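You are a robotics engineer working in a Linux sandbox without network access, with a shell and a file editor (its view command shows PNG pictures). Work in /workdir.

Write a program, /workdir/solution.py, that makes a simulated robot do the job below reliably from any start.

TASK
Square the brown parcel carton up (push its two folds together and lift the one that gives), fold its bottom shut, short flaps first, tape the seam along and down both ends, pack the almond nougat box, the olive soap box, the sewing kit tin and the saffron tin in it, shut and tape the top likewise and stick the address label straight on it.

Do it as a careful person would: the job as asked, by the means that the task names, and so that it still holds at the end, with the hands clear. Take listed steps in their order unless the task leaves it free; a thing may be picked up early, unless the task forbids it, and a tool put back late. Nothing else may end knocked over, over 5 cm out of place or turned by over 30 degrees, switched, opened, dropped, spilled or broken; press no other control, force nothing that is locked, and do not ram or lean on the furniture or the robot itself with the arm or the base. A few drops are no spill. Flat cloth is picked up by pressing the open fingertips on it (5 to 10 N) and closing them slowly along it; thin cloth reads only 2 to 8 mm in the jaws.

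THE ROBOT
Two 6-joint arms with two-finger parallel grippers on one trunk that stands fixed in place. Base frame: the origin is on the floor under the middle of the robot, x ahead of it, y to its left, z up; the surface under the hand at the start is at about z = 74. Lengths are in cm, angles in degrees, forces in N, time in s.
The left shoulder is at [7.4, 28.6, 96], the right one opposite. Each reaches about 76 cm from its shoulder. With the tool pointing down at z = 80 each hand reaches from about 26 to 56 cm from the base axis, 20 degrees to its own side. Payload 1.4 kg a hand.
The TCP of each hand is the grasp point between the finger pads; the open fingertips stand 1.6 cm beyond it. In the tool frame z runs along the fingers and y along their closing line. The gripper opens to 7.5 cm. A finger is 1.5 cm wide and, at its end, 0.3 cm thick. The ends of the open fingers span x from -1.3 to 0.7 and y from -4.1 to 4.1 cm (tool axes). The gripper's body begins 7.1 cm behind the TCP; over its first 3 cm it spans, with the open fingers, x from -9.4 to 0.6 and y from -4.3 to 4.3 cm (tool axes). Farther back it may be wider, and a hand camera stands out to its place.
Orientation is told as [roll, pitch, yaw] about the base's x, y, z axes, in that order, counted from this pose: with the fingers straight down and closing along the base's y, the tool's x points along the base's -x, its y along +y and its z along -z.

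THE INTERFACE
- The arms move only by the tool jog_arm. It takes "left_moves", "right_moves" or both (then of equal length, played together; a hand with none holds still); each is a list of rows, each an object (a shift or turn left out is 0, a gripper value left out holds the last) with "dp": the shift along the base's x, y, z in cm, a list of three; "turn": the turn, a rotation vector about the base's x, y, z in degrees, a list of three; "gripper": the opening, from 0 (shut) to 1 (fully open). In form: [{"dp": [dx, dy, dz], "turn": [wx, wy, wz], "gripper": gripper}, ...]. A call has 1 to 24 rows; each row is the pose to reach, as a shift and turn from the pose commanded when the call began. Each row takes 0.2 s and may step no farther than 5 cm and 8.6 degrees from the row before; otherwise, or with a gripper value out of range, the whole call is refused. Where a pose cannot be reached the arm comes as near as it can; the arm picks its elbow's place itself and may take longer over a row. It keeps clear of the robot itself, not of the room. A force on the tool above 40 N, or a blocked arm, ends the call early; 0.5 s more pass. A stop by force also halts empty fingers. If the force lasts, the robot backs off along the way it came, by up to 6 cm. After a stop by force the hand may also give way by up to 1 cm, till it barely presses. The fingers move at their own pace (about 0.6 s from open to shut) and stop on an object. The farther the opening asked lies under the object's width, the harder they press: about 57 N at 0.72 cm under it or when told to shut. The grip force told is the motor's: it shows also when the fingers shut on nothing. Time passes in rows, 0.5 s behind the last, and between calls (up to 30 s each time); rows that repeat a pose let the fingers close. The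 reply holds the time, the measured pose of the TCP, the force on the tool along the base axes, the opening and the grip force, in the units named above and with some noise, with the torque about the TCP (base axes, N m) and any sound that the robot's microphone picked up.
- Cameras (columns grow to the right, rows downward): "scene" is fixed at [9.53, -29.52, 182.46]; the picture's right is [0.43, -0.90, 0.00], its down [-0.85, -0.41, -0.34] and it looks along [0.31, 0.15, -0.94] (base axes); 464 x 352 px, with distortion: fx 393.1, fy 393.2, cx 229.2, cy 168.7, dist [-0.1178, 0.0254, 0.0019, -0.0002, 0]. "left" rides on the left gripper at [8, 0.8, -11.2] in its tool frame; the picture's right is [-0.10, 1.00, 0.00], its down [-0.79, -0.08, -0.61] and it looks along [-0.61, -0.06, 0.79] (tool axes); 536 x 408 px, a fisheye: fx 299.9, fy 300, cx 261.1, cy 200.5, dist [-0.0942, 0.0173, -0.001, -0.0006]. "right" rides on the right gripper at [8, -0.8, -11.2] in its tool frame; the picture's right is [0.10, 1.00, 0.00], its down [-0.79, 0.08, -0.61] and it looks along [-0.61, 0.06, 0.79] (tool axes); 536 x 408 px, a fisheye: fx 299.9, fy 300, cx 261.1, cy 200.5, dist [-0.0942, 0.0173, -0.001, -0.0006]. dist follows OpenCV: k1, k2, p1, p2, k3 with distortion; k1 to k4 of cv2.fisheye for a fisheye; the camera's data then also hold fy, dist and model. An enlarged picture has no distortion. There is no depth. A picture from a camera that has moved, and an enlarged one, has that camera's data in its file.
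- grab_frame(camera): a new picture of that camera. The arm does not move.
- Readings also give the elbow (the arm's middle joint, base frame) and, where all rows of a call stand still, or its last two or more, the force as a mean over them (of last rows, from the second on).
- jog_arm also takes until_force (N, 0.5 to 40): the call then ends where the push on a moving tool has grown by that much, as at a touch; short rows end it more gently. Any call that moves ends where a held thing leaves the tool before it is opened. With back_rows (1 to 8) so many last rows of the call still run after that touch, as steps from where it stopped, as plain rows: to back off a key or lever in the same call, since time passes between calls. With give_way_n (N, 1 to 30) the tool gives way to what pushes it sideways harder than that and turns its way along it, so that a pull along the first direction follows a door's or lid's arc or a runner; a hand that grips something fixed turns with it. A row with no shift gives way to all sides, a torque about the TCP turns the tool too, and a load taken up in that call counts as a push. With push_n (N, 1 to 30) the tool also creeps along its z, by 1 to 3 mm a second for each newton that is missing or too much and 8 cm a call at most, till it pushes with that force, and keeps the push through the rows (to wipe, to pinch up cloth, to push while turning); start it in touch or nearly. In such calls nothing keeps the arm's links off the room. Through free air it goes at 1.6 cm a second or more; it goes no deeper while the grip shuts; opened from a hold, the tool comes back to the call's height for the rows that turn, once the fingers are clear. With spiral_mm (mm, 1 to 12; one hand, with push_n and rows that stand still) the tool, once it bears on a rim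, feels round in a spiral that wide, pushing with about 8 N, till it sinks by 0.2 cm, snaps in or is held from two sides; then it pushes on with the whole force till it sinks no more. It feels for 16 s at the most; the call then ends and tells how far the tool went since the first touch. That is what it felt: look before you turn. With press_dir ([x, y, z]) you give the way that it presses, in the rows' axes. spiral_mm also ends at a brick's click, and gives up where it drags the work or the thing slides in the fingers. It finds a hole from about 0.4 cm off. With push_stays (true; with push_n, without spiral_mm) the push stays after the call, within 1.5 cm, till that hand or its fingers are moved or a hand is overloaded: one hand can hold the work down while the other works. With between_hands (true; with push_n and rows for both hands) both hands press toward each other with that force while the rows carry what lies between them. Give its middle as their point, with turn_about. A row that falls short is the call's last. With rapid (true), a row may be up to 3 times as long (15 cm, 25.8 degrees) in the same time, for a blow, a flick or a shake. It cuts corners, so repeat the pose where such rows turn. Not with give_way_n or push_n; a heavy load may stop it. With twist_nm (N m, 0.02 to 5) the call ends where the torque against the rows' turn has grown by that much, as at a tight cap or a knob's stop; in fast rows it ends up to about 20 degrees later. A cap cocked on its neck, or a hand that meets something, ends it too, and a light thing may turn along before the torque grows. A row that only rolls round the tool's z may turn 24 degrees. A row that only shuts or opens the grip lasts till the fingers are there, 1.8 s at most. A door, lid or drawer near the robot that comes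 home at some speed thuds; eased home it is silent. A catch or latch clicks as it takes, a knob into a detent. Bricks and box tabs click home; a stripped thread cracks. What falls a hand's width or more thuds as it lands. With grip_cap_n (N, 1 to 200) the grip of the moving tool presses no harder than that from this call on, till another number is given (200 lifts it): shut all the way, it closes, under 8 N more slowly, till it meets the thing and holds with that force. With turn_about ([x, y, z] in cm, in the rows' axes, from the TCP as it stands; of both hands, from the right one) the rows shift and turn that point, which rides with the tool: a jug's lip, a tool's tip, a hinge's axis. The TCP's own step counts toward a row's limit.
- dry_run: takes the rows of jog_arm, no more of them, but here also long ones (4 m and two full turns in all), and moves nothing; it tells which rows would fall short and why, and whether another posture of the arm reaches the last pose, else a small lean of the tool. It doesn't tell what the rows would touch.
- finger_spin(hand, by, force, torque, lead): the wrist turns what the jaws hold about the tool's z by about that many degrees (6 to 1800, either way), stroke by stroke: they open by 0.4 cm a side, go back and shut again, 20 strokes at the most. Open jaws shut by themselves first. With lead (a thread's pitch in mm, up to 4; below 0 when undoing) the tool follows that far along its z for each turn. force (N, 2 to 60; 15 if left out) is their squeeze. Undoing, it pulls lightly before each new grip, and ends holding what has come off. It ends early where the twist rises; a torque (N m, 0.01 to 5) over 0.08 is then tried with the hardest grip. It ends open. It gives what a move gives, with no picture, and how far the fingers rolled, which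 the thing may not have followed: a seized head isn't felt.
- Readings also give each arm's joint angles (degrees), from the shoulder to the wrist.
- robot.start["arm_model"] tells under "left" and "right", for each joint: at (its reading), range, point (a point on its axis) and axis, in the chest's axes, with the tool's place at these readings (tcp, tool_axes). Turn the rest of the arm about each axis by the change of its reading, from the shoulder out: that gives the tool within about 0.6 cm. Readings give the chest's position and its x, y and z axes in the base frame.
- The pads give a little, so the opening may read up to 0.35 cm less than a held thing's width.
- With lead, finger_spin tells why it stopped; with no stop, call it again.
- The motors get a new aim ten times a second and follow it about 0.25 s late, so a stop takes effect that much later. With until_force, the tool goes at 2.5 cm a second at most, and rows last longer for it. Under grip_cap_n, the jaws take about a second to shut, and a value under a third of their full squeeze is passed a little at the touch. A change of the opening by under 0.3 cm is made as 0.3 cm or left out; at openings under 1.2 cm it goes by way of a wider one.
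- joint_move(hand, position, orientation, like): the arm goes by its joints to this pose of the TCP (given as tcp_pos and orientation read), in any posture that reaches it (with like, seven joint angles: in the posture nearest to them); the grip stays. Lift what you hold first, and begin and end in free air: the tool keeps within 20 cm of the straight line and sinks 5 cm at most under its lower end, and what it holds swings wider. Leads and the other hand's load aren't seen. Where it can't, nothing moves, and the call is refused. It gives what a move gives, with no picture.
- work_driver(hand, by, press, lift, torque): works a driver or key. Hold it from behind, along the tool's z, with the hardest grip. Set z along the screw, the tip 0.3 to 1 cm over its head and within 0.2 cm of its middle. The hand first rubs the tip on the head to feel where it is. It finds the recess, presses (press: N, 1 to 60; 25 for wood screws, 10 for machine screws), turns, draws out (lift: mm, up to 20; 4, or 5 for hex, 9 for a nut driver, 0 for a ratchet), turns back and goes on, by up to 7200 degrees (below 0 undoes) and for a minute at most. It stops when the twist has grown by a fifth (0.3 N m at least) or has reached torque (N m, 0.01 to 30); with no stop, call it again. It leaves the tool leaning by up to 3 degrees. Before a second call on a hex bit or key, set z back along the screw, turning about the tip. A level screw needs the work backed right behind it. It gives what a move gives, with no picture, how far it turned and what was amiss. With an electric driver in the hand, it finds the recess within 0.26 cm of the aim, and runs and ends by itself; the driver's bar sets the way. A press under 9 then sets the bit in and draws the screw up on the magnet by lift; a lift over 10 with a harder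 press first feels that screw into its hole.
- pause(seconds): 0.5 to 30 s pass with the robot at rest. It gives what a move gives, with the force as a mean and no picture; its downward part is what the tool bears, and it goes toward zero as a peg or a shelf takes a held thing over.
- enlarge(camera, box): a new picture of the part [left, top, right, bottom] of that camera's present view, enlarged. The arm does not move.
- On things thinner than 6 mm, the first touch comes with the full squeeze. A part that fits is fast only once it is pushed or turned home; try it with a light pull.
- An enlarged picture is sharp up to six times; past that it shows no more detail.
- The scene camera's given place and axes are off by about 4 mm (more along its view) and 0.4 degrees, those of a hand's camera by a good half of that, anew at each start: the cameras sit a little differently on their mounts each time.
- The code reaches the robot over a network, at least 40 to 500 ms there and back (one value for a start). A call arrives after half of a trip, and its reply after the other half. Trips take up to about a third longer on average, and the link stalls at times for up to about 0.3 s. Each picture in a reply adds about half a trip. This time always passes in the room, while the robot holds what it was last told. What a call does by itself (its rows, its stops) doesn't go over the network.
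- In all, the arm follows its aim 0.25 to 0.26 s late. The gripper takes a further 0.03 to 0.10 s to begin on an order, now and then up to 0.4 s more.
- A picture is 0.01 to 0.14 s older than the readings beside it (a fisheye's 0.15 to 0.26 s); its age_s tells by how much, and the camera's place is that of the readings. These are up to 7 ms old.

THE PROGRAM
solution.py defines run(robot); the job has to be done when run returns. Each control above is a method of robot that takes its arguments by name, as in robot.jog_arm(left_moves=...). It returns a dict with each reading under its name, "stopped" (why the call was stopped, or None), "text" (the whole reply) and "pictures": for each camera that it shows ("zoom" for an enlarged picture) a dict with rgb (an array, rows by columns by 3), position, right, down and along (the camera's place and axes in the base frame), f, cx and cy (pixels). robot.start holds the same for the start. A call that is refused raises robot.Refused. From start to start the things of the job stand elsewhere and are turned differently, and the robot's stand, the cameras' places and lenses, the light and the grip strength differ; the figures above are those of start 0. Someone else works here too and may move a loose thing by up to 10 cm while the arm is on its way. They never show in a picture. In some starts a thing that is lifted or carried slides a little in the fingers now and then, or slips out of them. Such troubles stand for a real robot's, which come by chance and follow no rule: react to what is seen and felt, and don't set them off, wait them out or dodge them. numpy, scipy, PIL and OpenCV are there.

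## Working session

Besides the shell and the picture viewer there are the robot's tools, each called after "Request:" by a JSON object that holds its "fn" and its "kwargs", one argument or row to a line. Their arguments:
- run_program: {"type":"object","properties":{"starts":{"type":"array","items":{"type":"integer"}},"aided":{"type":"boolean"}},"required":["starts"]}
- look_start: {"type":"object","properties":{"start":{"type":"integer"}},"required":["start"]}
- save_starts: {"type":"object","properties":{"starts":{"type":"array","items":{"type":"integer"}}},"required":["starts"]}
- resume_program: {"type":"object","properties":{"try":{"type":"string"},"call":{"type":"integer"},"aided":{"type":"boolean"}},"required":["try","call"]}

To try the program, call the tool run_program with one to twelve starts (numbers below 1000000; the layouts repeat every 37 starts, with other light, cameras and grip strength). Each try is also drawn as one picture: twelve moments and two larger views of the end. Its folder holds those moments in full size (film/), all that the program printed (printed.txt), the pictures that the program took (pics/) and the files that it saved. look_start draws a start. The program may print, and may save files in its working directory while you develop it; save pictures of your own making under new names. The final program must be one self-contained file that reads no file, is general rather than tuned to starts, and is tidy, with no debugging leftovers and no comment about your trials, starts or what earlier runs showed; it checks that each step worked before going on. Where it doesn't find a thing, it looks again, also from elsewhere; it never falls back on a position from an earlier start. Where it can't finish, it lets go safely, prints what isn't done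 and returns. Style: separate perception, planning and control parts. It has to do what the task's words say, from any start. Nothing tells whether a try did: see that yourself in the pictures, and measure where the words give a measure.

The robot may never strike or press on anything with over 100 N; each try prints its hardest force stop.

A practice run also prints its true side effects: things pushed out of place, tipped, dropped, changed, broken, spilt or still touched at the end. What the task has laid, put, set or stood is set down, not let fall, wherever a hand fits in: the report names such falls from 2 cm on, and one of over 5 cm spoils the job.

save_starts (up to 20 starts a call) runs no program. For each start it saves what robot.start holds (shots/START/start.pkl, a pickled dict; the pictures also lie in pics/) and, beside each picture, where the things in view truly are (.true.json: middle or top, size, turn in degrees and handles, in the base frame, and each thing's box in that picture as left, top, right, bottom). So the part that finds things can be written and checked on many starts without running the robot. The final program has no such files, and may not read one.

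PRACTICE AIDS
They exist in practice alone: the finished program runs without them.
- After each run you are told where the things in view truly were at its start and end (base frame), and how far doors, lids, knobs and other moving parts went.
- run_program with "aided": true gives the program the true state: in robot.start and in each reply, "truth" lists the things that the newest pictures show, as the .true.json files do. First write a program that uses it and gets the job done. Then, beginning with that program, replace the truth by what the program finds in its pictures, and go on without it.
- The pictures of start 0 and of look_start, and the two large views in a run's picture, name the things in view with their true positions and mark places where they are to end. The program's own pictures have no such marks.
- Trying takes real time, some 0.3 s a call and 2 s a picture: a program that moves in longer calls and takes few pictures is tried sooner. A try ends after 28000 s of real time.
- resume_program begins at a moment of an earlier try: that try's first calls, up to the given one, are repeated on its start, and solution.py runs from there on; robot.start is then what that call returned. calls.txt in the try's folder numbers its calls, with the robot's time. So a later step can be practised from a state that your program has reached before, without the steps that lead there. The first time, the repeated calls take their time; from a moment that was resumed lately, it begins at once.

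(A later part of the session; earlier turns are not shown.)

View /workdir/runs/160_start230/film.png

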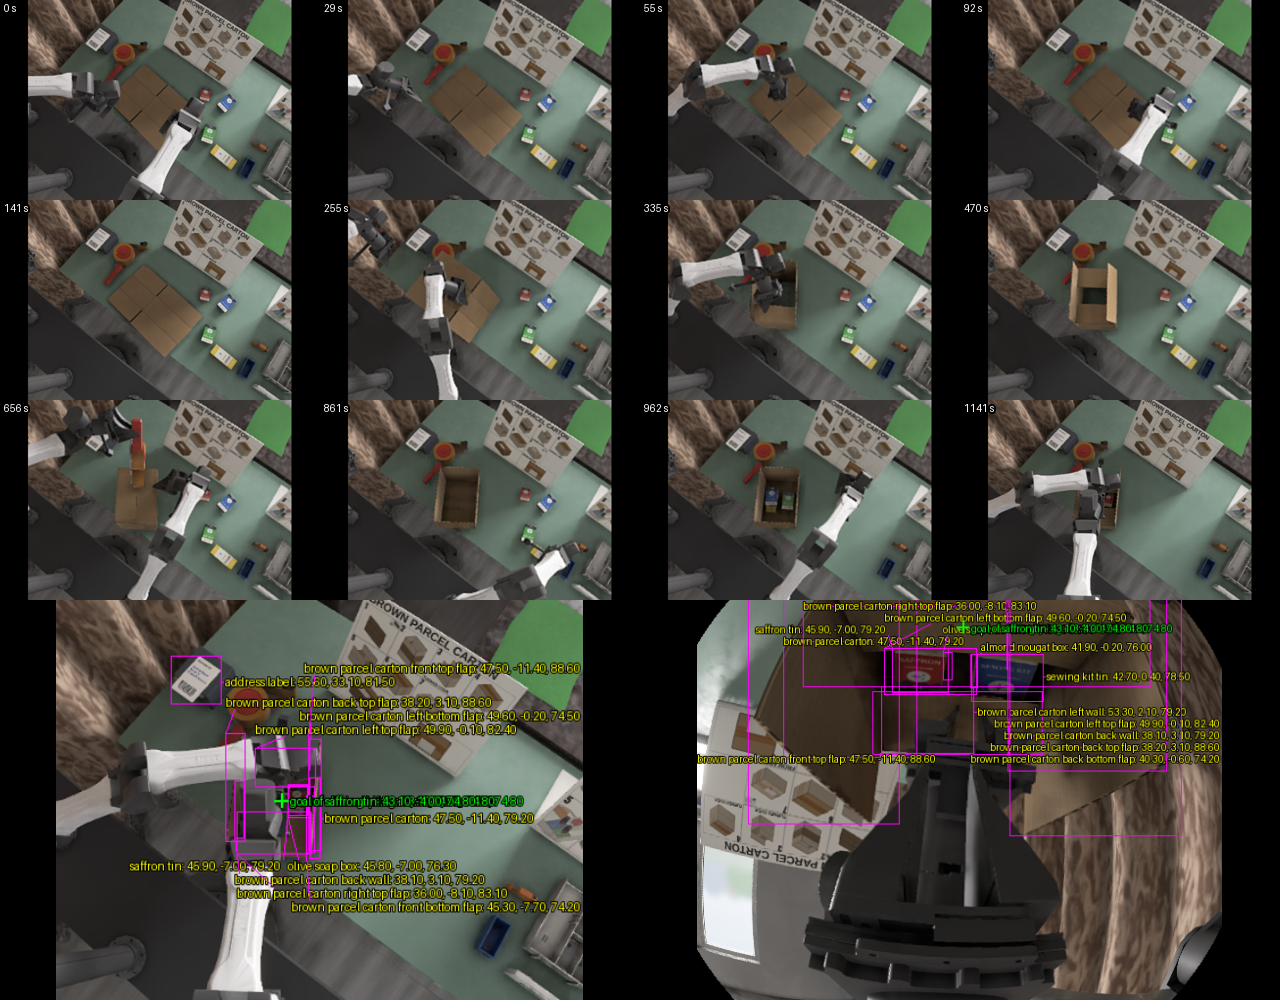

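```bash
cd /workdir; sed -n '318,334p' runs/160_start230/calls.txt | cut -c1-260; cat tools/dv.py | head -40; sed -n '/^class Body/,/^def /p' prog/d_plan.py; sed -n '/^def plan_creasing/,/^def /p;/^def creasing/,/^def /p' prog/d_strokes.py; sed -n '/^def rest_pose/,/^def /p' prog/*.py
```

```text
318 1104.9 s jog_arm
319 1106.3 s jog_arm
320 1108.7 s jog_arm
321 1119.7 s pause
322 1123.0 s jog_arm
323 1126.4 s jog_arm
324 1127.7 s jog_arm
325 1128.9 s jog_arm
326 1130.2 s jog_arm
327 1132.2 s jog_arm
328 1134.0 s jog_arm
329 1135.6 s jog_arm
330 1137.0 s jog_arm
331 1138.3 s jog_arm
332 1139.5 s jog_arm
333 1140.8 s jog_arm
# recorded views
exec(open('/workdir/tools/lib.py').read())
from PIL import Image
_FILES={}
def cam_of(folder,n,name):
    if folder not in _FILES:
        N=[int(l.split()[0]) for l in open(folder+'/calls.txt') if l.split()[3] in ('grab_frame','enlarge')]
        F=sorted((f[:-4] for f in glob.glob(folder+'/pics/*.png') if '/000_' not in f),key=lambda f:int(f.split('/')[-1].split('_')[0]))
        _FILES[folder]=dict(zip(N,F)) if len(N)==len(F) else dict(zip([n-1 for n in N[-len(F):]],F))
    f=_FILES[folder][n]; assert f.endswith(name)
    d=json.load(open(f+'.json')); d['rgb']=np.array(Image.open(f+'.png').convert('RGB')); return Camera(d)
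def views(tag=None,pat='*'):
    for folder in sorted(glob.glob(f'/workdir/data/{pat}')):
        for v in pickle.load(open(folder+'/views.pkl','rb')):
            if tag is None or v['tag']==tag:
                v['folder']=folder; v['run']=folder.split('/')[-1]; v['start']=int(folder.split('start')[-1]); yield v
def cams(v): return {name:cam_of(v['folder'],n,name) for n,name in v['pics']}
def montage(ims,cols,w,path='/workdir/v/m.png'):
    h=int(w*ims[0].shape[0]/ims[0].shape[1]); W=Image.new('RGB',(w*cols,h*((len(ims)+cols-1)//cols)))
    for k,im in enumerate(ims): W.paste(Image.fromarray(np.clip(im,0,255).astype(np.uint8)).convert('RGB').resize((w,h),Image.LANCZOS),(w*(k%cols),h*(k//cols)))
    W.save(path)
def room_of(s):
    r=Room(); r.things,r.poses,r.near_edge=dict(s['things']),dict(s['poses']),s['near_edge']; r.gun_home=s.get('gun_home')
    r.carton=None if s['carton'] is None else Carton(*s['carton']); return r
src=open('/workdir/dev/log.py').read()
exec(src[src.index('def true_carton'):src.index('def rollrep')])
def scatter(d,title,xr=(-1.2,2),yr=(-1.6,1.2),S=360):
    im=np.full((S,S,3),255,np.uint8); px=lambda x,y:(int((x-xr[0])/(xr[1]-xr[0])*S),int(S-(y-yr[0])/(yr[1]-yr[0])*S))
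    for g in np.arange(-3,3,0.5):
        c=(0,0,0) if g==0 else (210,210,210); cv2.line(im,px(g,-9),px(g,9),c); cv2.line(im,px(-9,g),px(9,g),c)
    col=cv2.applyColorMap((np.clip((d[:,2]+2)/3,0,1)*255).astype(np.uint8)[None],cv2.COLORMAP_JET)[0][:,::-1]
    for p,c in zip(d,col): cv2.circle(im,px(p[0],p[1]),1,c.tolist(),-1)
    cv2.putText(im,title,(5,18),0,0.6,(0,0,0),1); cv2.rectangle(im,(0,0),(S-1,S-1),(0,0,0)); return im
_G={}
def prep(v,name,hide=True):
    C=cams(v); cam=C[name]; key=(v['run'],'scene' if name=='zoom' else name)
    if key not in _G:
        first=next(w for w in views(None,v['run']) if any(n==key[1] for _,n in w['pics'])); _G[key]=grey_of(cams(first)[key[1]])
    cam.grey=_G[key]
    if hide:
class Body:
    """One arm with its hand at some opening, and whatever it holds (balls in the tool frame)."""

    def __init__(self, hand, opening=0.0, held=None, tips=True):
        self.hand = hand
        self.tool = np.vstack([finger_balls(opening, tips), HAND_BODY] + ([] if held is None else [held]))

    def at_joints(self, q):
        _, shoulder, elbow, pitch, _, tcp = arm_frames(self.hand, q)
        return np.vstack([placed(tcp, self.tool), placed(pitch, WRIST_BODY), placed(elbow, FOREARM_BODY),
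                          placed(shoulder, UPPER_ARM_BODY), placed(elbow, ELBOW_GUARD)])

    def at(self, T):
        return self.at_joints(joints_for(self.hand, T)[0])

    def room(self, q, obstacles):
        """How much room the arm has in this posture: to the blocks, to the other arm and to its own shoulder."""
        balls = self.at_joints(q)
        solid = balls[:-len(ELBOW_GUARD)]
        return min(obstacles.gap(solid), math.inf if obstacles.balls is None else arms_gap(balls, obstacles.balls),
                   arms_gap(solid[:len(self.tool)], solid[-len(UPPER_ARM_BODY):]) - 0.5 if q[2] > 110 else math.inf)


def limbs(hand, T, opening):
def creasing(carton, hand, side, style, angle, force=0.0, low=False):
    """Command to press on a flap at this angle, near its tip or low. The style is an early and a late pointing."""
    early, late = np.reshape(style, (2, 3))
    turn, skew, lean = early + np.interp(angle, (15, 85), (0, 1)) * (late - early)
    lean -= np.interp(angle, (90, 150), (0, max(lean - 12, 0)))
    frame = carton.flap_frame(side, angle)
    point = apply(frame, (CARD / 2, 0, 4.0 if low else np.interp(angle, (50, 100), (7.2, 6.3))))
    T = touching(point, pointing(carton, side, turn, skew, lean), -frame[:3, 0])
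    return pressing(hand, T, -force * frame[:3, 0] + 0.3 * (0 < angle < 80) * frame[:3, 2], point)


def plan_creasing(room, sides, first, last):
def plan_creasing(room, sides, first, last):
    """A style for each hand with which the two fold their flaps from one angle to the other."""
    carton = room.carton
    stations = [(first, False), (max(first, 5), first < 10), (15, False)] + [(a, False) for a in np.linspace(50, last, 4)]
    blocks = [room.blocks(sides.values() if angle > 0 else ()) for angle, _ in stations]

    def cost(hand, style):
        flank = apply(inv(carton.flap_frame(sides[hand], 5)) @ creasing(carton, hand, sides[hand], 2 * style, 5, 0, True),
                      finger_balls(0, False)[:, :3])
        rubs = np.maximum(0.3 - flank[flank[:, 2] < FLAP + 1, 0], 0).max(initial=0)
        return abs(style[0]) / 200 + abs(style[1]) / 90 + (45 - style[2]) / 120 + 2 * rubs

    styles = list(itertools.product(range(-100, 101, 20), (0, -12, 12, -25, 25, -40, 40), (45, 35, 22)))
    options, plans = {hand: [(cost(hand, style), style) for style in styles] for hand in HANDS}, []
    for order in (HANDS, HANDS[::-1]):
        beyond = -2.5 * SIDES[sides[order[0]]][0]
        parting = placed(carton.T, np.array([(*beyond + along * np.cross(beyond, EZ) + (TOP + up) * EZ, 0)
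                                             for along in range(-3, 4) for up in range(6, 21, 2)]))
        chosen, least, balls = {}, 99.0, [parting] * len(stations)
        for hand in order:
            def poses(style, share):
                return [creasing(carton, hand, sides[hand], style, angle, share * crease_force(sides[hand], angle), low)
                        for angle, low in stations]

            def stroke(style, part):
                return list(zip(poses(style, 0.25), obstacles))[part] + list(zip(poses(style, 1), fellows))[part]

            body, obstacles = Body(hand, tips=False), [Obstacles(each) for each in blocks]
            fellows = [Obstacles(room.things["table"], each) for each in balls]
            early = best_of(body, options[hand], lambda style: stroke(2 * style, slice(3)))[0]
            lates = [(abs(turn) / 250 + abs(turn - early[0]) / 300 + abs(skew) / 90 + abs(35 - lean) / 150, early + (turn, skew, lean))
                     for turn in range(early[0] - 60, early[0] + 61, 20) for skew in (0, -12, 12, -25, 25) for lean in (45, 35, 15, 0)]
            chosen[hand], spare = best_of(body, lates, lambda style: stroke(style, slice(3, None)))
            least, balls = min(least, spare + (hand == order[0])), [body.at(T) for T in poses(chosen[hand], 1)]
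        plans.append((least, chosen))
    return max(plans, key=lambda plan: plan[0])[1]


def twisting(carton, hand, side, grip, angle, torque=0.0, off=0.0):
def rest_pose(hand):
    """Folded up, where the arm hides little of the table."""
    return pose((24, 29, 108), down(0, 30)) if hand == "left" else pose((18, -50, 106), down(-55, 30))


def rest_options(hand):
```

```bash
cd /workdir; sed -n 728,796p prog/g_job.py; grep -n 'label' prog/f_eyes.py prog/d_strokes.py prog/b_things.py prog/c_see.py | cut -c1-170; grep -h -A40 '== 11' runs/160_start232/log.txt runs/160_start235/log.txt runs/160_start249/log.txt | cut -c1-200
```

```text
def aim_label(arms, eyes, place, hold):
    """Hold the label over its place. Returns where to aim so that it comes to lie there; None if it is not in sight."""
    arms.travel({"left": laying(place, *hold, 10)})
    motion = eyes.held_label(shifted(place, arms.fingertip("left") - apply(place, (1.5 - LABEL[0] / 2, 0, 0))))
    return None if motion is None else inv(motion) @ place


def take_label(arms, eyes):
    """Peel the label off its feeder and hold it over the parcel. Returns its place there, the aim, and the grip and tilt for laying it."""
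    room = arms.room
    for attempt in range(3):
        arms.travel({"left": plan_viewing(room, "left", room.poses["label"][:3, 3], 22)}, grip={"left": 4.5})
        if eyes.close_look("left", "label") is None:
            arms.park()
            eyes.find("label")
            continue
        label = room.poses["label"]
        grip, tilt, (side, *lay) = plan_labelling(room)
        pinch = shifted(label_grip(label, *grip, *tilt), 0.9 * EZ + 0.5 * attempt * label[:3, 0])
        arms.travel({"left": shifted(pinch, -4 * label[:3, 0])})
        arms.move({"left": [pinch]}, step=1, hold=2)
        arms.grip("left", 0, 200, hold=4)
        arms.move({"left": [shifted(pinch, up * EZ - back * label[:3, 0]) for up, back in ((1.5, 1), (5, 1), (11, 0))]}, step=0.8)
        place, hold = label_place(room.carton, side), (*grip, *lay)
        aim = aim_label(arms, eyes, place, hold)
        if aim is not None or not eyes.shows("label"):
            return place, place if aim is None else aim, hold
    raise Failure("the label does not come off its feeder")


def lay_label(arms, place, aim, hold, force):
    """Lay the label down from its far end, hold that end with the right hand, let go of the other and press it on all over."""
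    R = plan_smoothing(arms.room, place, arms.body("left").at(laying(aim, *hold, 1.2)))
    arms.travel({"right": smoothing(place, R, 9, 0, 0, 6)}, grip={"right": 0})
    arms.move({"left": [laying(aim, *hold, height) for height in (10, 7, 5.5, 4, 2.5, 1.2)]}, step=0.5, hold=2)
    arms.move({"right": [smoothing(place, R, 3.5, 0, *press) for press in ((0, 3), (0, 0), (force, 0))]}, step=1.5, hold=2)
    arms.grip("left", 0.9)
    arms.move({"left": [shifted(arms.aim["left"], up * EZ - back * place[:3, 0]) for up, back in ((0, 4), (5, 7))]}, step=0.7)
    arms.park("left")
    spots = [(0, 0), (-4.2, 0), (-4.2, 2.6), (0, 2.6), (4.2, 2.6), (4.2, -2.6), (0, -2.6), (-4.2, -2.6)]
    arms.move({"right": [smoothing(place, R, 3.5, 0, 0, 2)] + [
        smoothing(place, R, *spot, *press) for spot in spots for press in ((0, 2), (0, 0), (7, 0), (7, 0), (0, 0), (0, 2))]}, step=1.5)


def stick_label(arms, eyes):
    slide_round(arms, eyes, 0, 12)
    arms.park("right")
    place, aim, hold = take_label(arms, eyes)
    for force in (8, 11, 14):
        lay_label(arms, place, aim, hold, force)
        eyes.carton()
        stuck = eyes.stuck_label(place)
        arms.park()
        if stuck is not None:
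            break
        arms.grip("left", 0, 200, hold=4)
        aim = aim_label(arms, eyes, place, hold)
        if aim is None:
            break
    if stuck is None or abs(wrap(yaw_of(stuck[:3, 0]) - arms.room.carton.yaw, 90)) > 8:
        raise Failure("the label does not lie straight on the parcel")


STEPS = [("look the table over", lambda arms, eyes: eyes.survey()), ("square the carton up", square_up),
         ("fold the bottom shut", fold_bottom), ("tape the bottom", tape_seam), ("turn the carton over", turn_over),
         *[(f"pack the {name}", lambda arms, eyes, name=name: pack(arms, eyes, name)) for name in GOODS],
         ("fold the top shut", fold_top), ("tape the top", tape_seam), ("stick the label on", stick_label)]
prog/f_eyes.py:8:HAUNTS = {"gun": ("left", (50, 27), (18, 16)), "label": ("left", (48, 45), (18, 14)), "flat": ("right", (42, -8), (16, 22)),
prog/f_eyes.py:55:        if name == "label" and "gun" in self.room.poses:
prog/f_eyes.py:86:        for name in ("gun", "label"):
prog/f_eyes.py:96:        self.find("label")
prog/f_eyes.py:255:    def held_label(self, near):
prog/f_eyes.py:256:        """The motion from this level pose to the label's in the hand; None if it is not in sight."""
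prog/f_eyes.py:257:        motion, share, contrast = find_held_label(self.zoom(apply(near, rectangle(22, 22, -3)), 6), near)
prog/f_eyes.py:259:            motion, share, contrast = find_held_label(self.look_at("right", near[:3, 3] - 3 * EZ, 30), near)
prog/f_eyes.py:262:    def stuck_label(self, place):
prog/f_eyes.py:263:        """The label's pose on the parcel, near this one; None if no camera shows it there."""
prog/d_strokes.py:323:              for y in np.arange(room.poses["label"][1, 3] - 6, 10, -3) for yaw in yaws]
prog/d_strokes.py:495:    shift = np.clip(Obstacles(room.things["label"]).gap(placed(gun, GUN_BODY)) - 1.5, 0, 2.5) * EY
prog/d_strokes.py:575:def label_grip(label, turn, flip, pitch, twist=0.0):
prog/d_strokes.py:576:    """TCP pose with the jaws above and below the label's free end, from its right side by turn."""
prog/d_strokes.py:578:    return label @ tip_at((1.5 - LABEL[0] / 2, -1.5 * sind(turn), 0), R)
prog/d_strokes.py:581:def label_place(carton, side):
prog/d_strokes.py:582:    """Where the label is to lie: on a long flap, along the seam."""
prog/d_strokes.py:587:    """TCP pose with the label's far end at its place and the pinched end this high."""
prog/d_strokes.py:590:    return label_grip(place @ pose((ahead, 0, height)), turn, flip, pitch, twist)
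prog/d_strokes.py:593:def plan_labelling(room):
prog/d_strokes.py:594:    """A grip (turn, flip) on the label, the hand's tilt at the feeder, and the flap and the tilt for laying it."""
prog/d_strokes.py:595:    label, body, obstacles, plans = room.poses["label"], Body("left", 4.5), Obstacles(room.blocks()), []
prog/d_strokes.py:599:            (shifted(label_grip(label, *grip, *tilt), up * EZ - back * label[:3, 0]), obstacles) for up, back in ((0.5, 2), (0.5, 4), (11, 0))], 1.0
prog/d_strokes.py:603:            (laying(label_place(room.carton, lay[0]), *grip, *lay[1:], height), obstacles) for height in (9, 1.2)], 0.8)
prog/d_strokes.py:609:    """Command for the shut right hand to press on the label at this point of it. The flap gives under the push."""
prog/d_strokes.py:614:    """The right hand's orientation for pressing the label on while the left hand still holds its end."""
prog/b_things.py:101:# The label's frame lies in its middle, x along its length away from the end that overhangs the feeder.
prog/b_things.py:105:def feeder_blocks(label):
prog/b_things.py:106:    return [block(label @ pose((2.7, 0, -FEEDER_HEIGHT / 2 - 0.1)), (11.8, 12, FEEDER_HEIGHT))]
prog/b_things.py:133:                             feeder_blocks(T) if name == "label" else [block(T, (WALL + 2 * FLAP, FLAT, 2))])
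prog/c_see.py:262:         "label": Look(rectangle(*LABEL)[None], FEEDER_HEIGHT, dict(grey=1.0, blue=0.0), 48, 0.15),
prog/c_see.py:269:    """The label is white on a dark feeder, and the goods are printed in bright colours."""
prog/c_see.py:271:    if name not in (*GOODS, "label"):
prog/c_see.py:275:    if name == "label":
prog/c_see.py:286:    turns = [turn for turn in range(-180, 181, 6) if abs(turn + yaw * (name in ("flat", "label"))) <= (turned or usual)]
prog/c_see.py:360:    numbers, count = ndimage.label(ndimage.binary_opening(taken, np.ones((3, 3))))
prog/c_see.py:570:def find_held_label(camera, near):
prog/c_see.py:571:    """The shift and turn of a drooping label from the level pose that its pinched end was thought to have.
prog/c_see.py:579:        return apply(shifted(turn_about(pinch, EZ, values[2]), (*values[:2], 0)) @ droop @ near, LOOKS["label"].parts)
== 11 stick the label on [506] t1461
  [516] carton slide_round [41.2, 4.9, -0.5, 90.0] moved [0.3, 0.3, -5.5] err [0.0, 0.0, 0.0] corner 90/90 tilt -1 dz 0 {} {}
  [518] close_look label [42.3, 49.7] -6 no truth
  [525] held_label [1.5, -2.1, 0.0] [0.0, 0.0, 12.7]
  [547] carton stick_label [41.6, 4.8, -2.3, 90.0] moved [0.4, -0.1, -1.8] err [0.0, 0.0, 0.0] corner 90/90 tilt -1 dz 0 {} {}
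  [548] stuck_label [-3.1, -1.6, 5.8] -6
== done [548] t1605
--
== 11 stick the label on [459] t1433
  [465] carton slide_round [39.2, 4.6, 4.2, 90.0] moved [0.4, 0.2, -0.8] err [0.0, 0.0, 0.0] corner 90/90 tilt -1 dz 0 {} {}
  [467] close_look label [41.8, 48.5] 0 no truth
  [474] held_label [1.8, 0.3, 0.0] [0.0, 0.0, 9.9]
  [489] carton stick_label [39.2, 4.6, 4.2, 90.0] moved [0.0, 0.0, 0.0] err [0.0, 0.0, 0.0] corner 90/90 tilt -1 dz 0 {} {}
  [490] stuck_label [-4.6, -1.2, 5.8] -6
== done [490] t1546
--
== 11 stick the label on [420] t1318
  [426] carton slide_round [41.1, 0.2, -0.1, 90.0] moved [0.5, 0.4, -5.1] err [0.0, 0.0, 0.0] corner 90/90 tilt -1 dz 0 {} {}
  [428] close_look label [45.4, 37.6] -1 no truth
  [438] held_label [2.0, -0.6, 0.0] [0.0, 0.0, 8.7]
  [454] carton stick_label [41.0, 0.2, 0.0, 90.0] moved [-0.1, -0.0, 0.1] err [0.0, 0.0, 0.0] corner 90/90 tilt -1 dz 0 {} {}
  [455] stuck_label [-4.7, 0.8, 5.8] -5
== done [455] t1440
```

```bash
cd /workdir; for f in runs/1[0-6]?_start*/log.txt; do if grep -q stuck_label $f; then echo "$(basename $(dirname $f)) $(grep held_label $f | tail -1 | sed 's/.*held_label//') | $(grep stuck_label $f | tail -1 | sed 's/.*stuck_label//') | $(grep 'close_look label' $f | tail -1 | sed 's/.*label//') | $(grep 'carton stick_label' $f | tail -1 | sed 's/.*moved//;s/err.*//')"; fi; done; sed -n 570,583p prog/c_see.py; sed -n 575,618p prog/d_strokes.py; sed -n 255,269p prog/f_eyes.py
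```

```text
134_start44  [2.6, 1.5, 0.0] [0.0, 0.0, 9.7] |  [-4.8, 0.3, 5.8] -1 true [-4.6, -0.1, 5.1] -1 tilt 0 |  [50.8, 43.2] 5 err [0.3, 0.7, 0.0] 5 | 
138_start35  [0.2, 0.2, 0.0] [0.0, 0.0, 1.3] |  [-4.7, -0.3, 5.8] -0 true [-4.4, -0.2, 5.1] -0 tilt 0 |  [53.0, 54.7] 4 err [0.2, 0.3, 0.0] -0 |  [0.0, 0.0, -0.5] 
138_start54  [1.3, 0.0, 0.0] [0.0, 0.0, 2.6] |  [-5.3, -0.2, 5.8] -1 true [-5.2, -0.1, 5.1] -0 tilt 0 |  [61.6, 38.1] -18 err [-0.2, 0.3, 0.0] -1 |  [-0.2, -0.2, 0.0] 
142_start1  [0.1, -0.7, 0.0] [0.0, 0.0, 1.9] |  [-4.5, 0.0, 5.8] -1 true [-4.2, 0.1, 5.1] -1 tilt 0 |  [57.8, 37.6] -4 err [-0.2, 0.2, 0.0] -1 |  [0.0, 0.0, 0.3] 
142_start52  [0.7, 0.2, 0.0] [0.0, 0.0, 5.4] |  [-4.7, 0.4, 5.8] 2 true [-4.1, 0.4, 5.1] 2 tilt 0 |  [56.2, 36.5] 6 err [0.4, -0.2, 0.0] -8 |  [0.0, -0.1, 0.1] 
142_start8  [0.9, -0.0, 0.0] [0.0, 0.0, 1.6] |  [-5.0, -0.0, 5.8] 0 true [-4.9, 0.1, 5.1] 0 tilt 0 |  [55.5, 33.4] 1 err [-0.1, 0.3, 0.0] 1 |  [0.0, 0.0, 0.0] 
143_start11  [0.6, -0.2, 0.0] [0.0, 0.0, 3.9] |  [-5.0, 0.2, 5.8] -2 true [-4.8, 0.3, 5.1] -1 tilt 0 |  [47.2, 32.3] -3 err [-0.1, 0.3, 0.0] -1 |  [0.0, -0.3, 0.0] 
143_start29  [0.4, -0.3, 0.0] [0.0, 0.0, 1.3] |  [-4.1, -0.0, 5.8] 0 true [-14.3, 35.9, 23.1] 1 tilt 90 |  [37.1, 31.9] -2 err [-0.2, 0.2, 0.0] 0 |  [0.0, 0.0, 0.0] 
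143_start36  [0.8, -0.6, 0.0] [0.0, 0.0, 1.3] |  [-5.3, 0.1, 5.8] -0 true [-5.2, 0.4, 5.1] 0 tilt 0 |  [36.8, 33.8] -6 err [0.0, 0.4, 0.0] -0 |  [0.0, 0.0, 0.5] 
144_start47  [0.9, -1.1, 0.0] [0.0, 0.0, 5.0] |  [-5.3, 0.4, 5.8] -2 true [-5.1, 0.7, 5.1] -2 tilt 0 |  [42.1, 49.5] -6 err [-0.1, 0.3, 0.0] -1 |  [0.0, 0.0, -0.3] 
144_start66  [1.7, 0.6, 0.0] [0.0, 0.0, 9.4] |  [-4.7, -0.1, 5.8] 0 true [-4.6, 0.2, 5.1] 0 tilt 0 |  [38.4, 31.1] -10 err [1.1, -0.6, 0.0] -8 |  [0.0, 0.0, -0.3] 
145_start49  [0.6, -0.4, 0.0] [0.0, 0.0, -0.6] |  [-5.1, -0.3, 5.8] -1 true [-4.9, -0.2, 5.1] -0 tilt 0 |  [38.9, 36.1] 4 err [-0.1, 0.6, 0.0] 0 |  [0.0, 0.0, -0.3] 
145_start59  [0.2, -0.4, 0.0] [0.0, 0.0, -4.8] |  [-4.6, 0.6, 5.8] 7 true [-4.4, 0.8, 5.1] 7 tilt 0 |  [32.8, 36.2] 1 err [-0.0, 0.2, 0.0] 0 |  [-0.1, 0.0, 0.5] 
146_start59  [1.2, -0.0, 0.0] [0.0, 0.0, -1.2] |  [-5.5, 0.2, 5.8] -0 true [-5.4, 0.2, 5.1] -0 tilt 0 |  [32.8, 36.2] 1 err [-0.0, 0.2, 0.0] 0 |  [0.0, 0.2, 0.8] 
147_start9  [2.3, 0.8, 0.0] [0.0, 0.0, 15.5] |  [-4.2, -0.3, 5.8] 1 true [-3.8, 0.6, 5.1] 1 tilt 0 |  [46.7, 39.3] -9 err [-0.0, 0.3, 0.0] -1 |  [0.0, -0.4, 0.4] 
148_start16  [1.0, -0.5, 0.0] [0.0, 0.0, 3.9] |  [-4.8, -0.2, 5.8] 3 true [-4.4, -0.0, 5.1] 3 tilt 0 |  [46.3, 49.0] -25 err [-0.0, 0.4, 0.0] -0 |  [0.1, 0.1, -0.3] 
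148_start23  [2.2, 1.0, 0.0] [0.0, 0.0, 12.3] |  [-4.3, -0.6, 5.8] -2 true [-4.5, -0.6, 5.1] -2 tilt 0 |  [39.7, 43.3] 8 err [-0.2, 0.4, 0.0] -0 |  [0.0, 0.1, -0.3] 
148_start26  [0.8, 0.1, 0.0] [0.0, 0.0, 1.8] |  [-5.1, -0.0, 5.8] -1 true [-4.7, -0.0, 5.1] -0 tilt 0 |  [39.3, 38.5] 8 err [0.0, 0.1, 0.0] -1 |  [0.0, -0.0, 0.0] 
148_start27  [1.1, 0.1, 0.0] [0.0, 0.0, 4.8] |  [-4.8, -0.1, 5.8] -2 true [-4.6, 0.0, 5.1] -3 tilt 0 |  [45.4, 37.7] 0 err [-0.1, 0.2, 0.0] 0 |  [0.0, 0.0, 0.0] 
148_start32  [0.6, -0.0, 0.0] [0.0, 0.0, 4.7] |  [-4.4, 0.1, 5.8] 1 true [-4.1, 0.2, 5.1] 1 tilt 0 |  [48.3, 41.6] 1 err [-0.2, 0.4, 0.0] -0 |  [-0.1, -0.2, 0.2] 
148_start33  [0.7, -0.4, 0.0] [0.0, 0.0, 5.9] |  [-4.5, 0.2, 5.8] 0 true [-4.0, 0.6, 5.1] 0 tilt 0 |  [40.4, 47.9] 0 err [-0.1, 0.4, 0.0] 0 |  [0.0, 0.0, 0.7] 
148_start34  [0.6, 0.5, 0.0] [0.0, 0.0, 6.5] |  [3.5, -0.1, 5.8] -3 true [3.9, -0.3, 5.1] -3 tilt 0 |  [34.5, 41.9] 16 err [-0.1, 0.3, 0.0] -0 |  [0.0, 0.0, 0.0] 
148_start6  [1.3, -0.0, 0.0] [0.0, 0.0, 5.5] |  [-4.9, 0.0, 5.8] -2 true [-4.7, 0.3, 5.1] -2 tilt 0 |  [36.6, 37.1] -1 err [-0.2, 0.3, 0.0] -0 |  [0.0, 0.0, 0.0] 
149_start14  [0.2, 0.4, 0.0] [0.0, 0.0, 1.4] |  [-4.5, -0.1, 5.8] -0 true [-4.4, -0.0, 5.1] -0 tilt 0 |  [45.2, 53.0] 13 err [1.0, 0.5, 0.0] -0 |  [0.0, 0.0, 0.0] 
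149_start17  [-0.9, -1.1, 0.0] [0.0, 0.0, -12.4] |  [-5.7, 0.0, 5.8] -1 true [-5.7, 0.4, 5.1] -1 tilt 0 |  [61.8, 38.2] -18 err [-0.0, 0.4, 0.0] -1 |  [0.0, -0.1, 0.0] 
149_start18  [0.8, 0.1, 0.0] [0.0, 0.0, 5.4] |  [-4.3, -0.4, 5.8] -1 true [-4.0, -0.6, 5.1] -1 tilt 0 |  [40.7, 47.7] 0 err [0.2, 0.2, 0.0] 0 |  [-0.1, 0.0, 0.0] 
149_start19  [-0.3, -0.1, 0.0] [0.0, 0.0, 2.1] |  [-4.2, 0.0, 5.8] -1 true [-3.9, 0.1, 5.1] -0 tilt 0 |  [51.0, 47.9] 9 err [0.3, 0.5, 0.0] -0 |  [0.0, -0.1, 0.0] 
149_start2  [0.9, 0.0, 0.0] [0.0, 0.0, 7.8] |  [-4.2, -0.1, 5.8] -3 true [-3.8, -0.2, 5.1] -2 tilt 0 |  [45.6, 52.7] -1 err [0.1, 0.2, 0.0] -1 |  [0.0, -0.0, 0.3] 
149_start21  [1.0, -0.2, 0.0] [0.0, 0.0, 4.9] |  [-5.0, 0.0, 5.8] -2 true [-4.6, 0.0, 5.1] -1 tilt 0 |  [42.0, 43.4] -5 err [0.1, 0.3, 0.0] -0 |  [0.0, 0.0, 0.0] 
149_start5  [0.6, -0.0, 0.0] [0.0, 0.0, 2.2] |  [-4.8, -0.1, 5.8] -1 true [-4.7, -0.1, 5.1] -1 tilt 0 |  [51.6, 47.1] 20 err [0.2, 0.7, 0.0] -1 |  [0.0, 0.0, 0.0] 
149_start68  [0.7, -0.4, 0.0] [0.0, 0.0, 2.1] |  [-5.0, 0.1, 5.8] 1 true [-4.9, 0.4, 5.1] 0 tilt 0 |  [41.1, 34.5] -22 err [-0.1, 0.3, 0.0] -0 |  [0.0, 0.0, 0.0] 
153_start0  [0.7, -0.3, 0.0] [0.0, 0.0, 1.5] |  [-5.2, 0.1, 5.8] -0 true [-4.8, 0.2, 5.1] -0 tilt 0 |  [46.8, 42.2] 6 err [-0.1, 0.5, 0.0] -1 |  [-0.1, 0.0, 0.3] 
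153_start24  [-0.5, -0.4, 0.0] [0.0, 0.0, 1.0] |  [-4.2, -0.0, 5.8] -0 true [-3.9, 0.1, 5.1] -0 tilt 0 |  [50.3, 46.8] 8 err [0.2, 0.4, 0.0] -0 |  [0.0, 0.0, -0.6] 
153_start25  [0.9, 0.4, 0.0] [0.0, 0.0, 3.4] |  [-4.8, -0.1, 5.8] -1 true [-4.5, -0.0, 5.1] -0 tilt 0 |  [39.8, 41.9] 21 err [0.1, 0.4, 0.0] -0 |  [0.0, -0.1, 0.3] 
153_start30  [0.8, 0.1, 0.0] [0.0, 0.0, 1.7] |  [-4.9, -0.0, 5.8] 1 true [-5.0, 0.0, 5.1] 1 tilt 0 |  [55.5, 43.1] -0 err [-0.0, 0.6, 0.0] -0 |  [0.0, 0.0, 0.0] 
153_start41  [0.6, -0.8, 0.0] [0.0, 0.0, 6.1] |  [-3.9, 0.1, 5.8] -2 true [-3.5, 0.8, 5.1] -1 tilt 0 |  [50.5, 32.0] 19 err [0.1, 0.3, 0.0] -0 |  [-0.1, 0.0, -0.3] 
153_start7  [0.8, -0.1, 0.0] [0.0, 0.0, 2.0] |  [-4.9, 0.1, 5.8] -1 true [-4.7, 0.3, 5.1] -0 tilt 0 |  [50.7, 42.9] 1 err [0.2, 0.4, 0.0] 1 |  [0.0, 0.2, 0.0] 
160_start223  [-0.0, -0.3, 0.0] [0.0, 0.0, 0.8] |  [-4.5, -0.3, 5.8] -0 |  [57.9, 37.7] -4 no truth |  [0.0, 0.1, -0.3] 
160_start225  [1.7, -0.0, 0.0] [0.0, 0.0, 5.6] |  [-5.2, -0.3, 5.8] -3 |  [58.3, 49.8] -22 no truth |  [0.0, 0.0, 0.0] 
160_start232  [1.5, -2.1, 0.0] [0.0, 0.0, 12.7] |  [-3.1, -1.6, 5.8] -6 |  [42.3, 49.7] -6 no truth |  [0.4, -0.1, -1.8] 
160_start234  [1.2, 0.1, 0.0] [0.0, 0.0, 1.6] |  [-5.8, -1.6, 5.8] -0 |  [38.9, 35.9] 4 no truth |  [-0.1, 0.1, 0.1] 
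160_start235  [1.8, 0.3, 0.0] [0.0, 0.0, 9.9] |  [-4.6, -1.2, 5.8] -6 |  [41.8, 48.5] 0 no truth |  [0.0, 0.0, 0.0] 
160_start238  [0.6, -0.4, 0.0] [0.0, 0.0, -0.0] |  [-5.1, 0.0, 5.8] 0 |  [46.1, 48.9] -25 no truth |  [0.0, 0.0, 0.3] 
160_start242  [-0.1, -0.2, 0.0] [0.0, 0.0, 1.0] |  [-4.4, -0.1, 5.8] -1 |  [53.6, 47.7] 16 no truth |  [0.0, 0.0, 0.0] 
160_start249  [2.0, -0.6, 0.0] [0.0, 0.0, 8.7] |  [-4.7, 0.8, 5.8] -5 |  [45.4, 37.6] -1 no truth |  [-0.1, -0.0, 0.1] 
160_start250  [0.7, -0.2, 0.0] [0.0, 0.0, 1.7] |  [-5.1, -0.1, 5.8] -2 |  [56.6, 42.8] 20 no truth |  [0.0, 0.0, 0.4] 
160_start255  [1.0, -0.1, 0.0] [0.0, 0.0, 6.1] |  [-4.9, 0.6, 5.8] 0 |  [40.5, 47.7] 0 no truth |  [0.0, -0.2, -0.8] 
160_start256  [-0.0, -0.2, 0.0] [0.0, 0.0, 2.5] |  [-4.0, -0.1, 5.8] -2 |  [34.4, 41.9] 16 no truth |  [0.0, 0.1, 0.6] 
def find_held_label(camera, near):
    """The shift and turn of a drooping label from the level pose that its pinched end was thought to have.

    Also the share of it in sight, and how well that stands out."""
    plan = Plan(camera, pose(near[:3, 3] - 2 * EZ), 14, 0.12)
    evidence, pinch = plan.evidence(grey=1.0, blue=0.5), apply(near, (1.5 - LABEL[0] / 2, 0, 0))

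    def shape(values):
        droop = turn_about(pinch, near[:3, 1], 32 + values[3])
        return apply(shifted(turn_about(pinch, EZ, values[2]), (*values[:2], 0)) @ droop @ near, LOOKS["label"].parts)

    spreads = vec(1.5, 1.5, 6, 12)
    values = home_in(lambda values: plan.score(shape(values), [evidence], 0.3) - 0.5 * np.sum((values / spreads) ** 2), spreads, 12)
    return shifted(turn_about(pinch, EZ, values[2]), (*values[:2], 0)), *plan.match(shape(values), evidence)
def label_grip(label, turn, flip, pitch, twist=0.0):
    """TCP pose with the jaws above and below the label's free end, from its right side by turn."""
    R = rot(EY, pitch) @ rot(EX, -twist) @ tool_axes(heading(turn), flip * EZ)
    return label @ tip_at((1.5 - LABEL[0] / 2, -1.5 * sind(turn), 0), R)


def label_place(carton, side):
    """Where the label is to lie: on a long flap, along the seam."""
    return carton.T @ pose((side * (SHORT - LABEL[1] - 1.6) / 2, 0, TOP + CARD), rot(EZ, -90))


def laying(place, turn, flip, pitch, twist, height):
    """TCP pose with the label's far end at its place and the pinched end this high."""
    length = LABEL[0] - 1.5
    ahead = length - math.sqrt(length ** 2 - min(height, 7) ** 2)
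    return label_grip(place @ pose((ahead, 0, height)), turn, flip, pitch, twist)


def plan_labelling(room):
    """A grip (turn, flip) on the label, the hand's tilt at the feeder, and the flap and the tilt for laying it."""
    label, body, obstacles, plans = room.poses["label"], Body("left", 4.5), Obstacles(room.blocks()), []
    for grip in itertools.product((0, 20, 35, 50, 65), (1, -1)):
        options = [(pitch / 45 + abs(twist) / 30, (pitch, twist)) for pitch in (0, 10, 20, 30, 40) for twist in (0, 10, 20)]
        tilt, first = best_of(body, options, lambda tilt: [
            (shifted(label_grip(label, *grip, *tilt), up * EZ - back * label[:3, 0]), obstacles) for up, back in ((0.5, 2), (0.5, 4), (11, 0))], 1.0)
        options = [(abs(pitch - 30) / 60 + abs(twist) / 20 + side / 10, (side, pitch, twist))
                   for side in (-1, 1) for pitch in (20, 30, 40, 50) for twist in (0, 10)]
        lay, last = best_of(Body("left", 1.0, tips=False), options, lambda lay: [
            (laying(label_place(room.carton, lay[0]), *grip, *lay[1:], height), obstacles) for height in (9, 1.2)], 0.8)
        plans.append((min(first, 1.0) + 3 * min(last, 0.2) - tilt[0] / 45 - tilt[1] / 30 - grip[0] / 200, grip, tilt, lay))
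    return max(plans)[1:]


def smoothing(place, R, x, y, force=0.0, off=0.0):
    """Command for the shut right hand to press on the label at this point of it. The flap gives under the push."""
    return pushing("right", apply(place, (x, y, off - force / 11)), R, -EZ, force)


def plan_smoothing(room, place, balls):
    """The right hand's orientation for pressing the label on while the left hand still holds its end."""
    beside, alone = Obstacles(room.blocks(), balls), Obstacles(room.blocks())
    return best_of(Body("right", tips=False), tool_options(20, 15, 25), lambda R: [
        (smoothing(place, R, 9, 0, 0, 6), beside), (smoothing(place, R, 3.5, 0), beside),
        (smoothing(place, R, -4.5, 3), alone), (smoothing(place, R, -4.5, -3), alone)], 1.0)[0]
    def held_label(self, near):
        """The motion from this level pose to the label's in the hand; None if it is not in sight."""
        motion, share, contrast = find_held_label(self.zoom(apply(near, rectangle(22, 22, -3)), 6), near)
        if share < 0.75:
            motion, share, contrast = find_held_label(self.look_at("right", near[:3, 3] - 3 * EZ, 30), near)
        return motion if share > 0.5 and contrast > 0.45 else None

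    def stuck_label(self, place):
        """The label's pose on the parcel, near this one; None if no camera shows it there."""
        for attempt in range(2):
            camera = self.look_at("right", place[:3, 3], 28) if attempt else self.zoom(outline(self.room.carton)[:, :3], 14)
            seen, share, contrast = fit_thing(camera, "stuck", place)
            if share > 0.5 and contrast > 0.45 and apart(place, seen)[0] < 3.5:
                return seen
        return None
```

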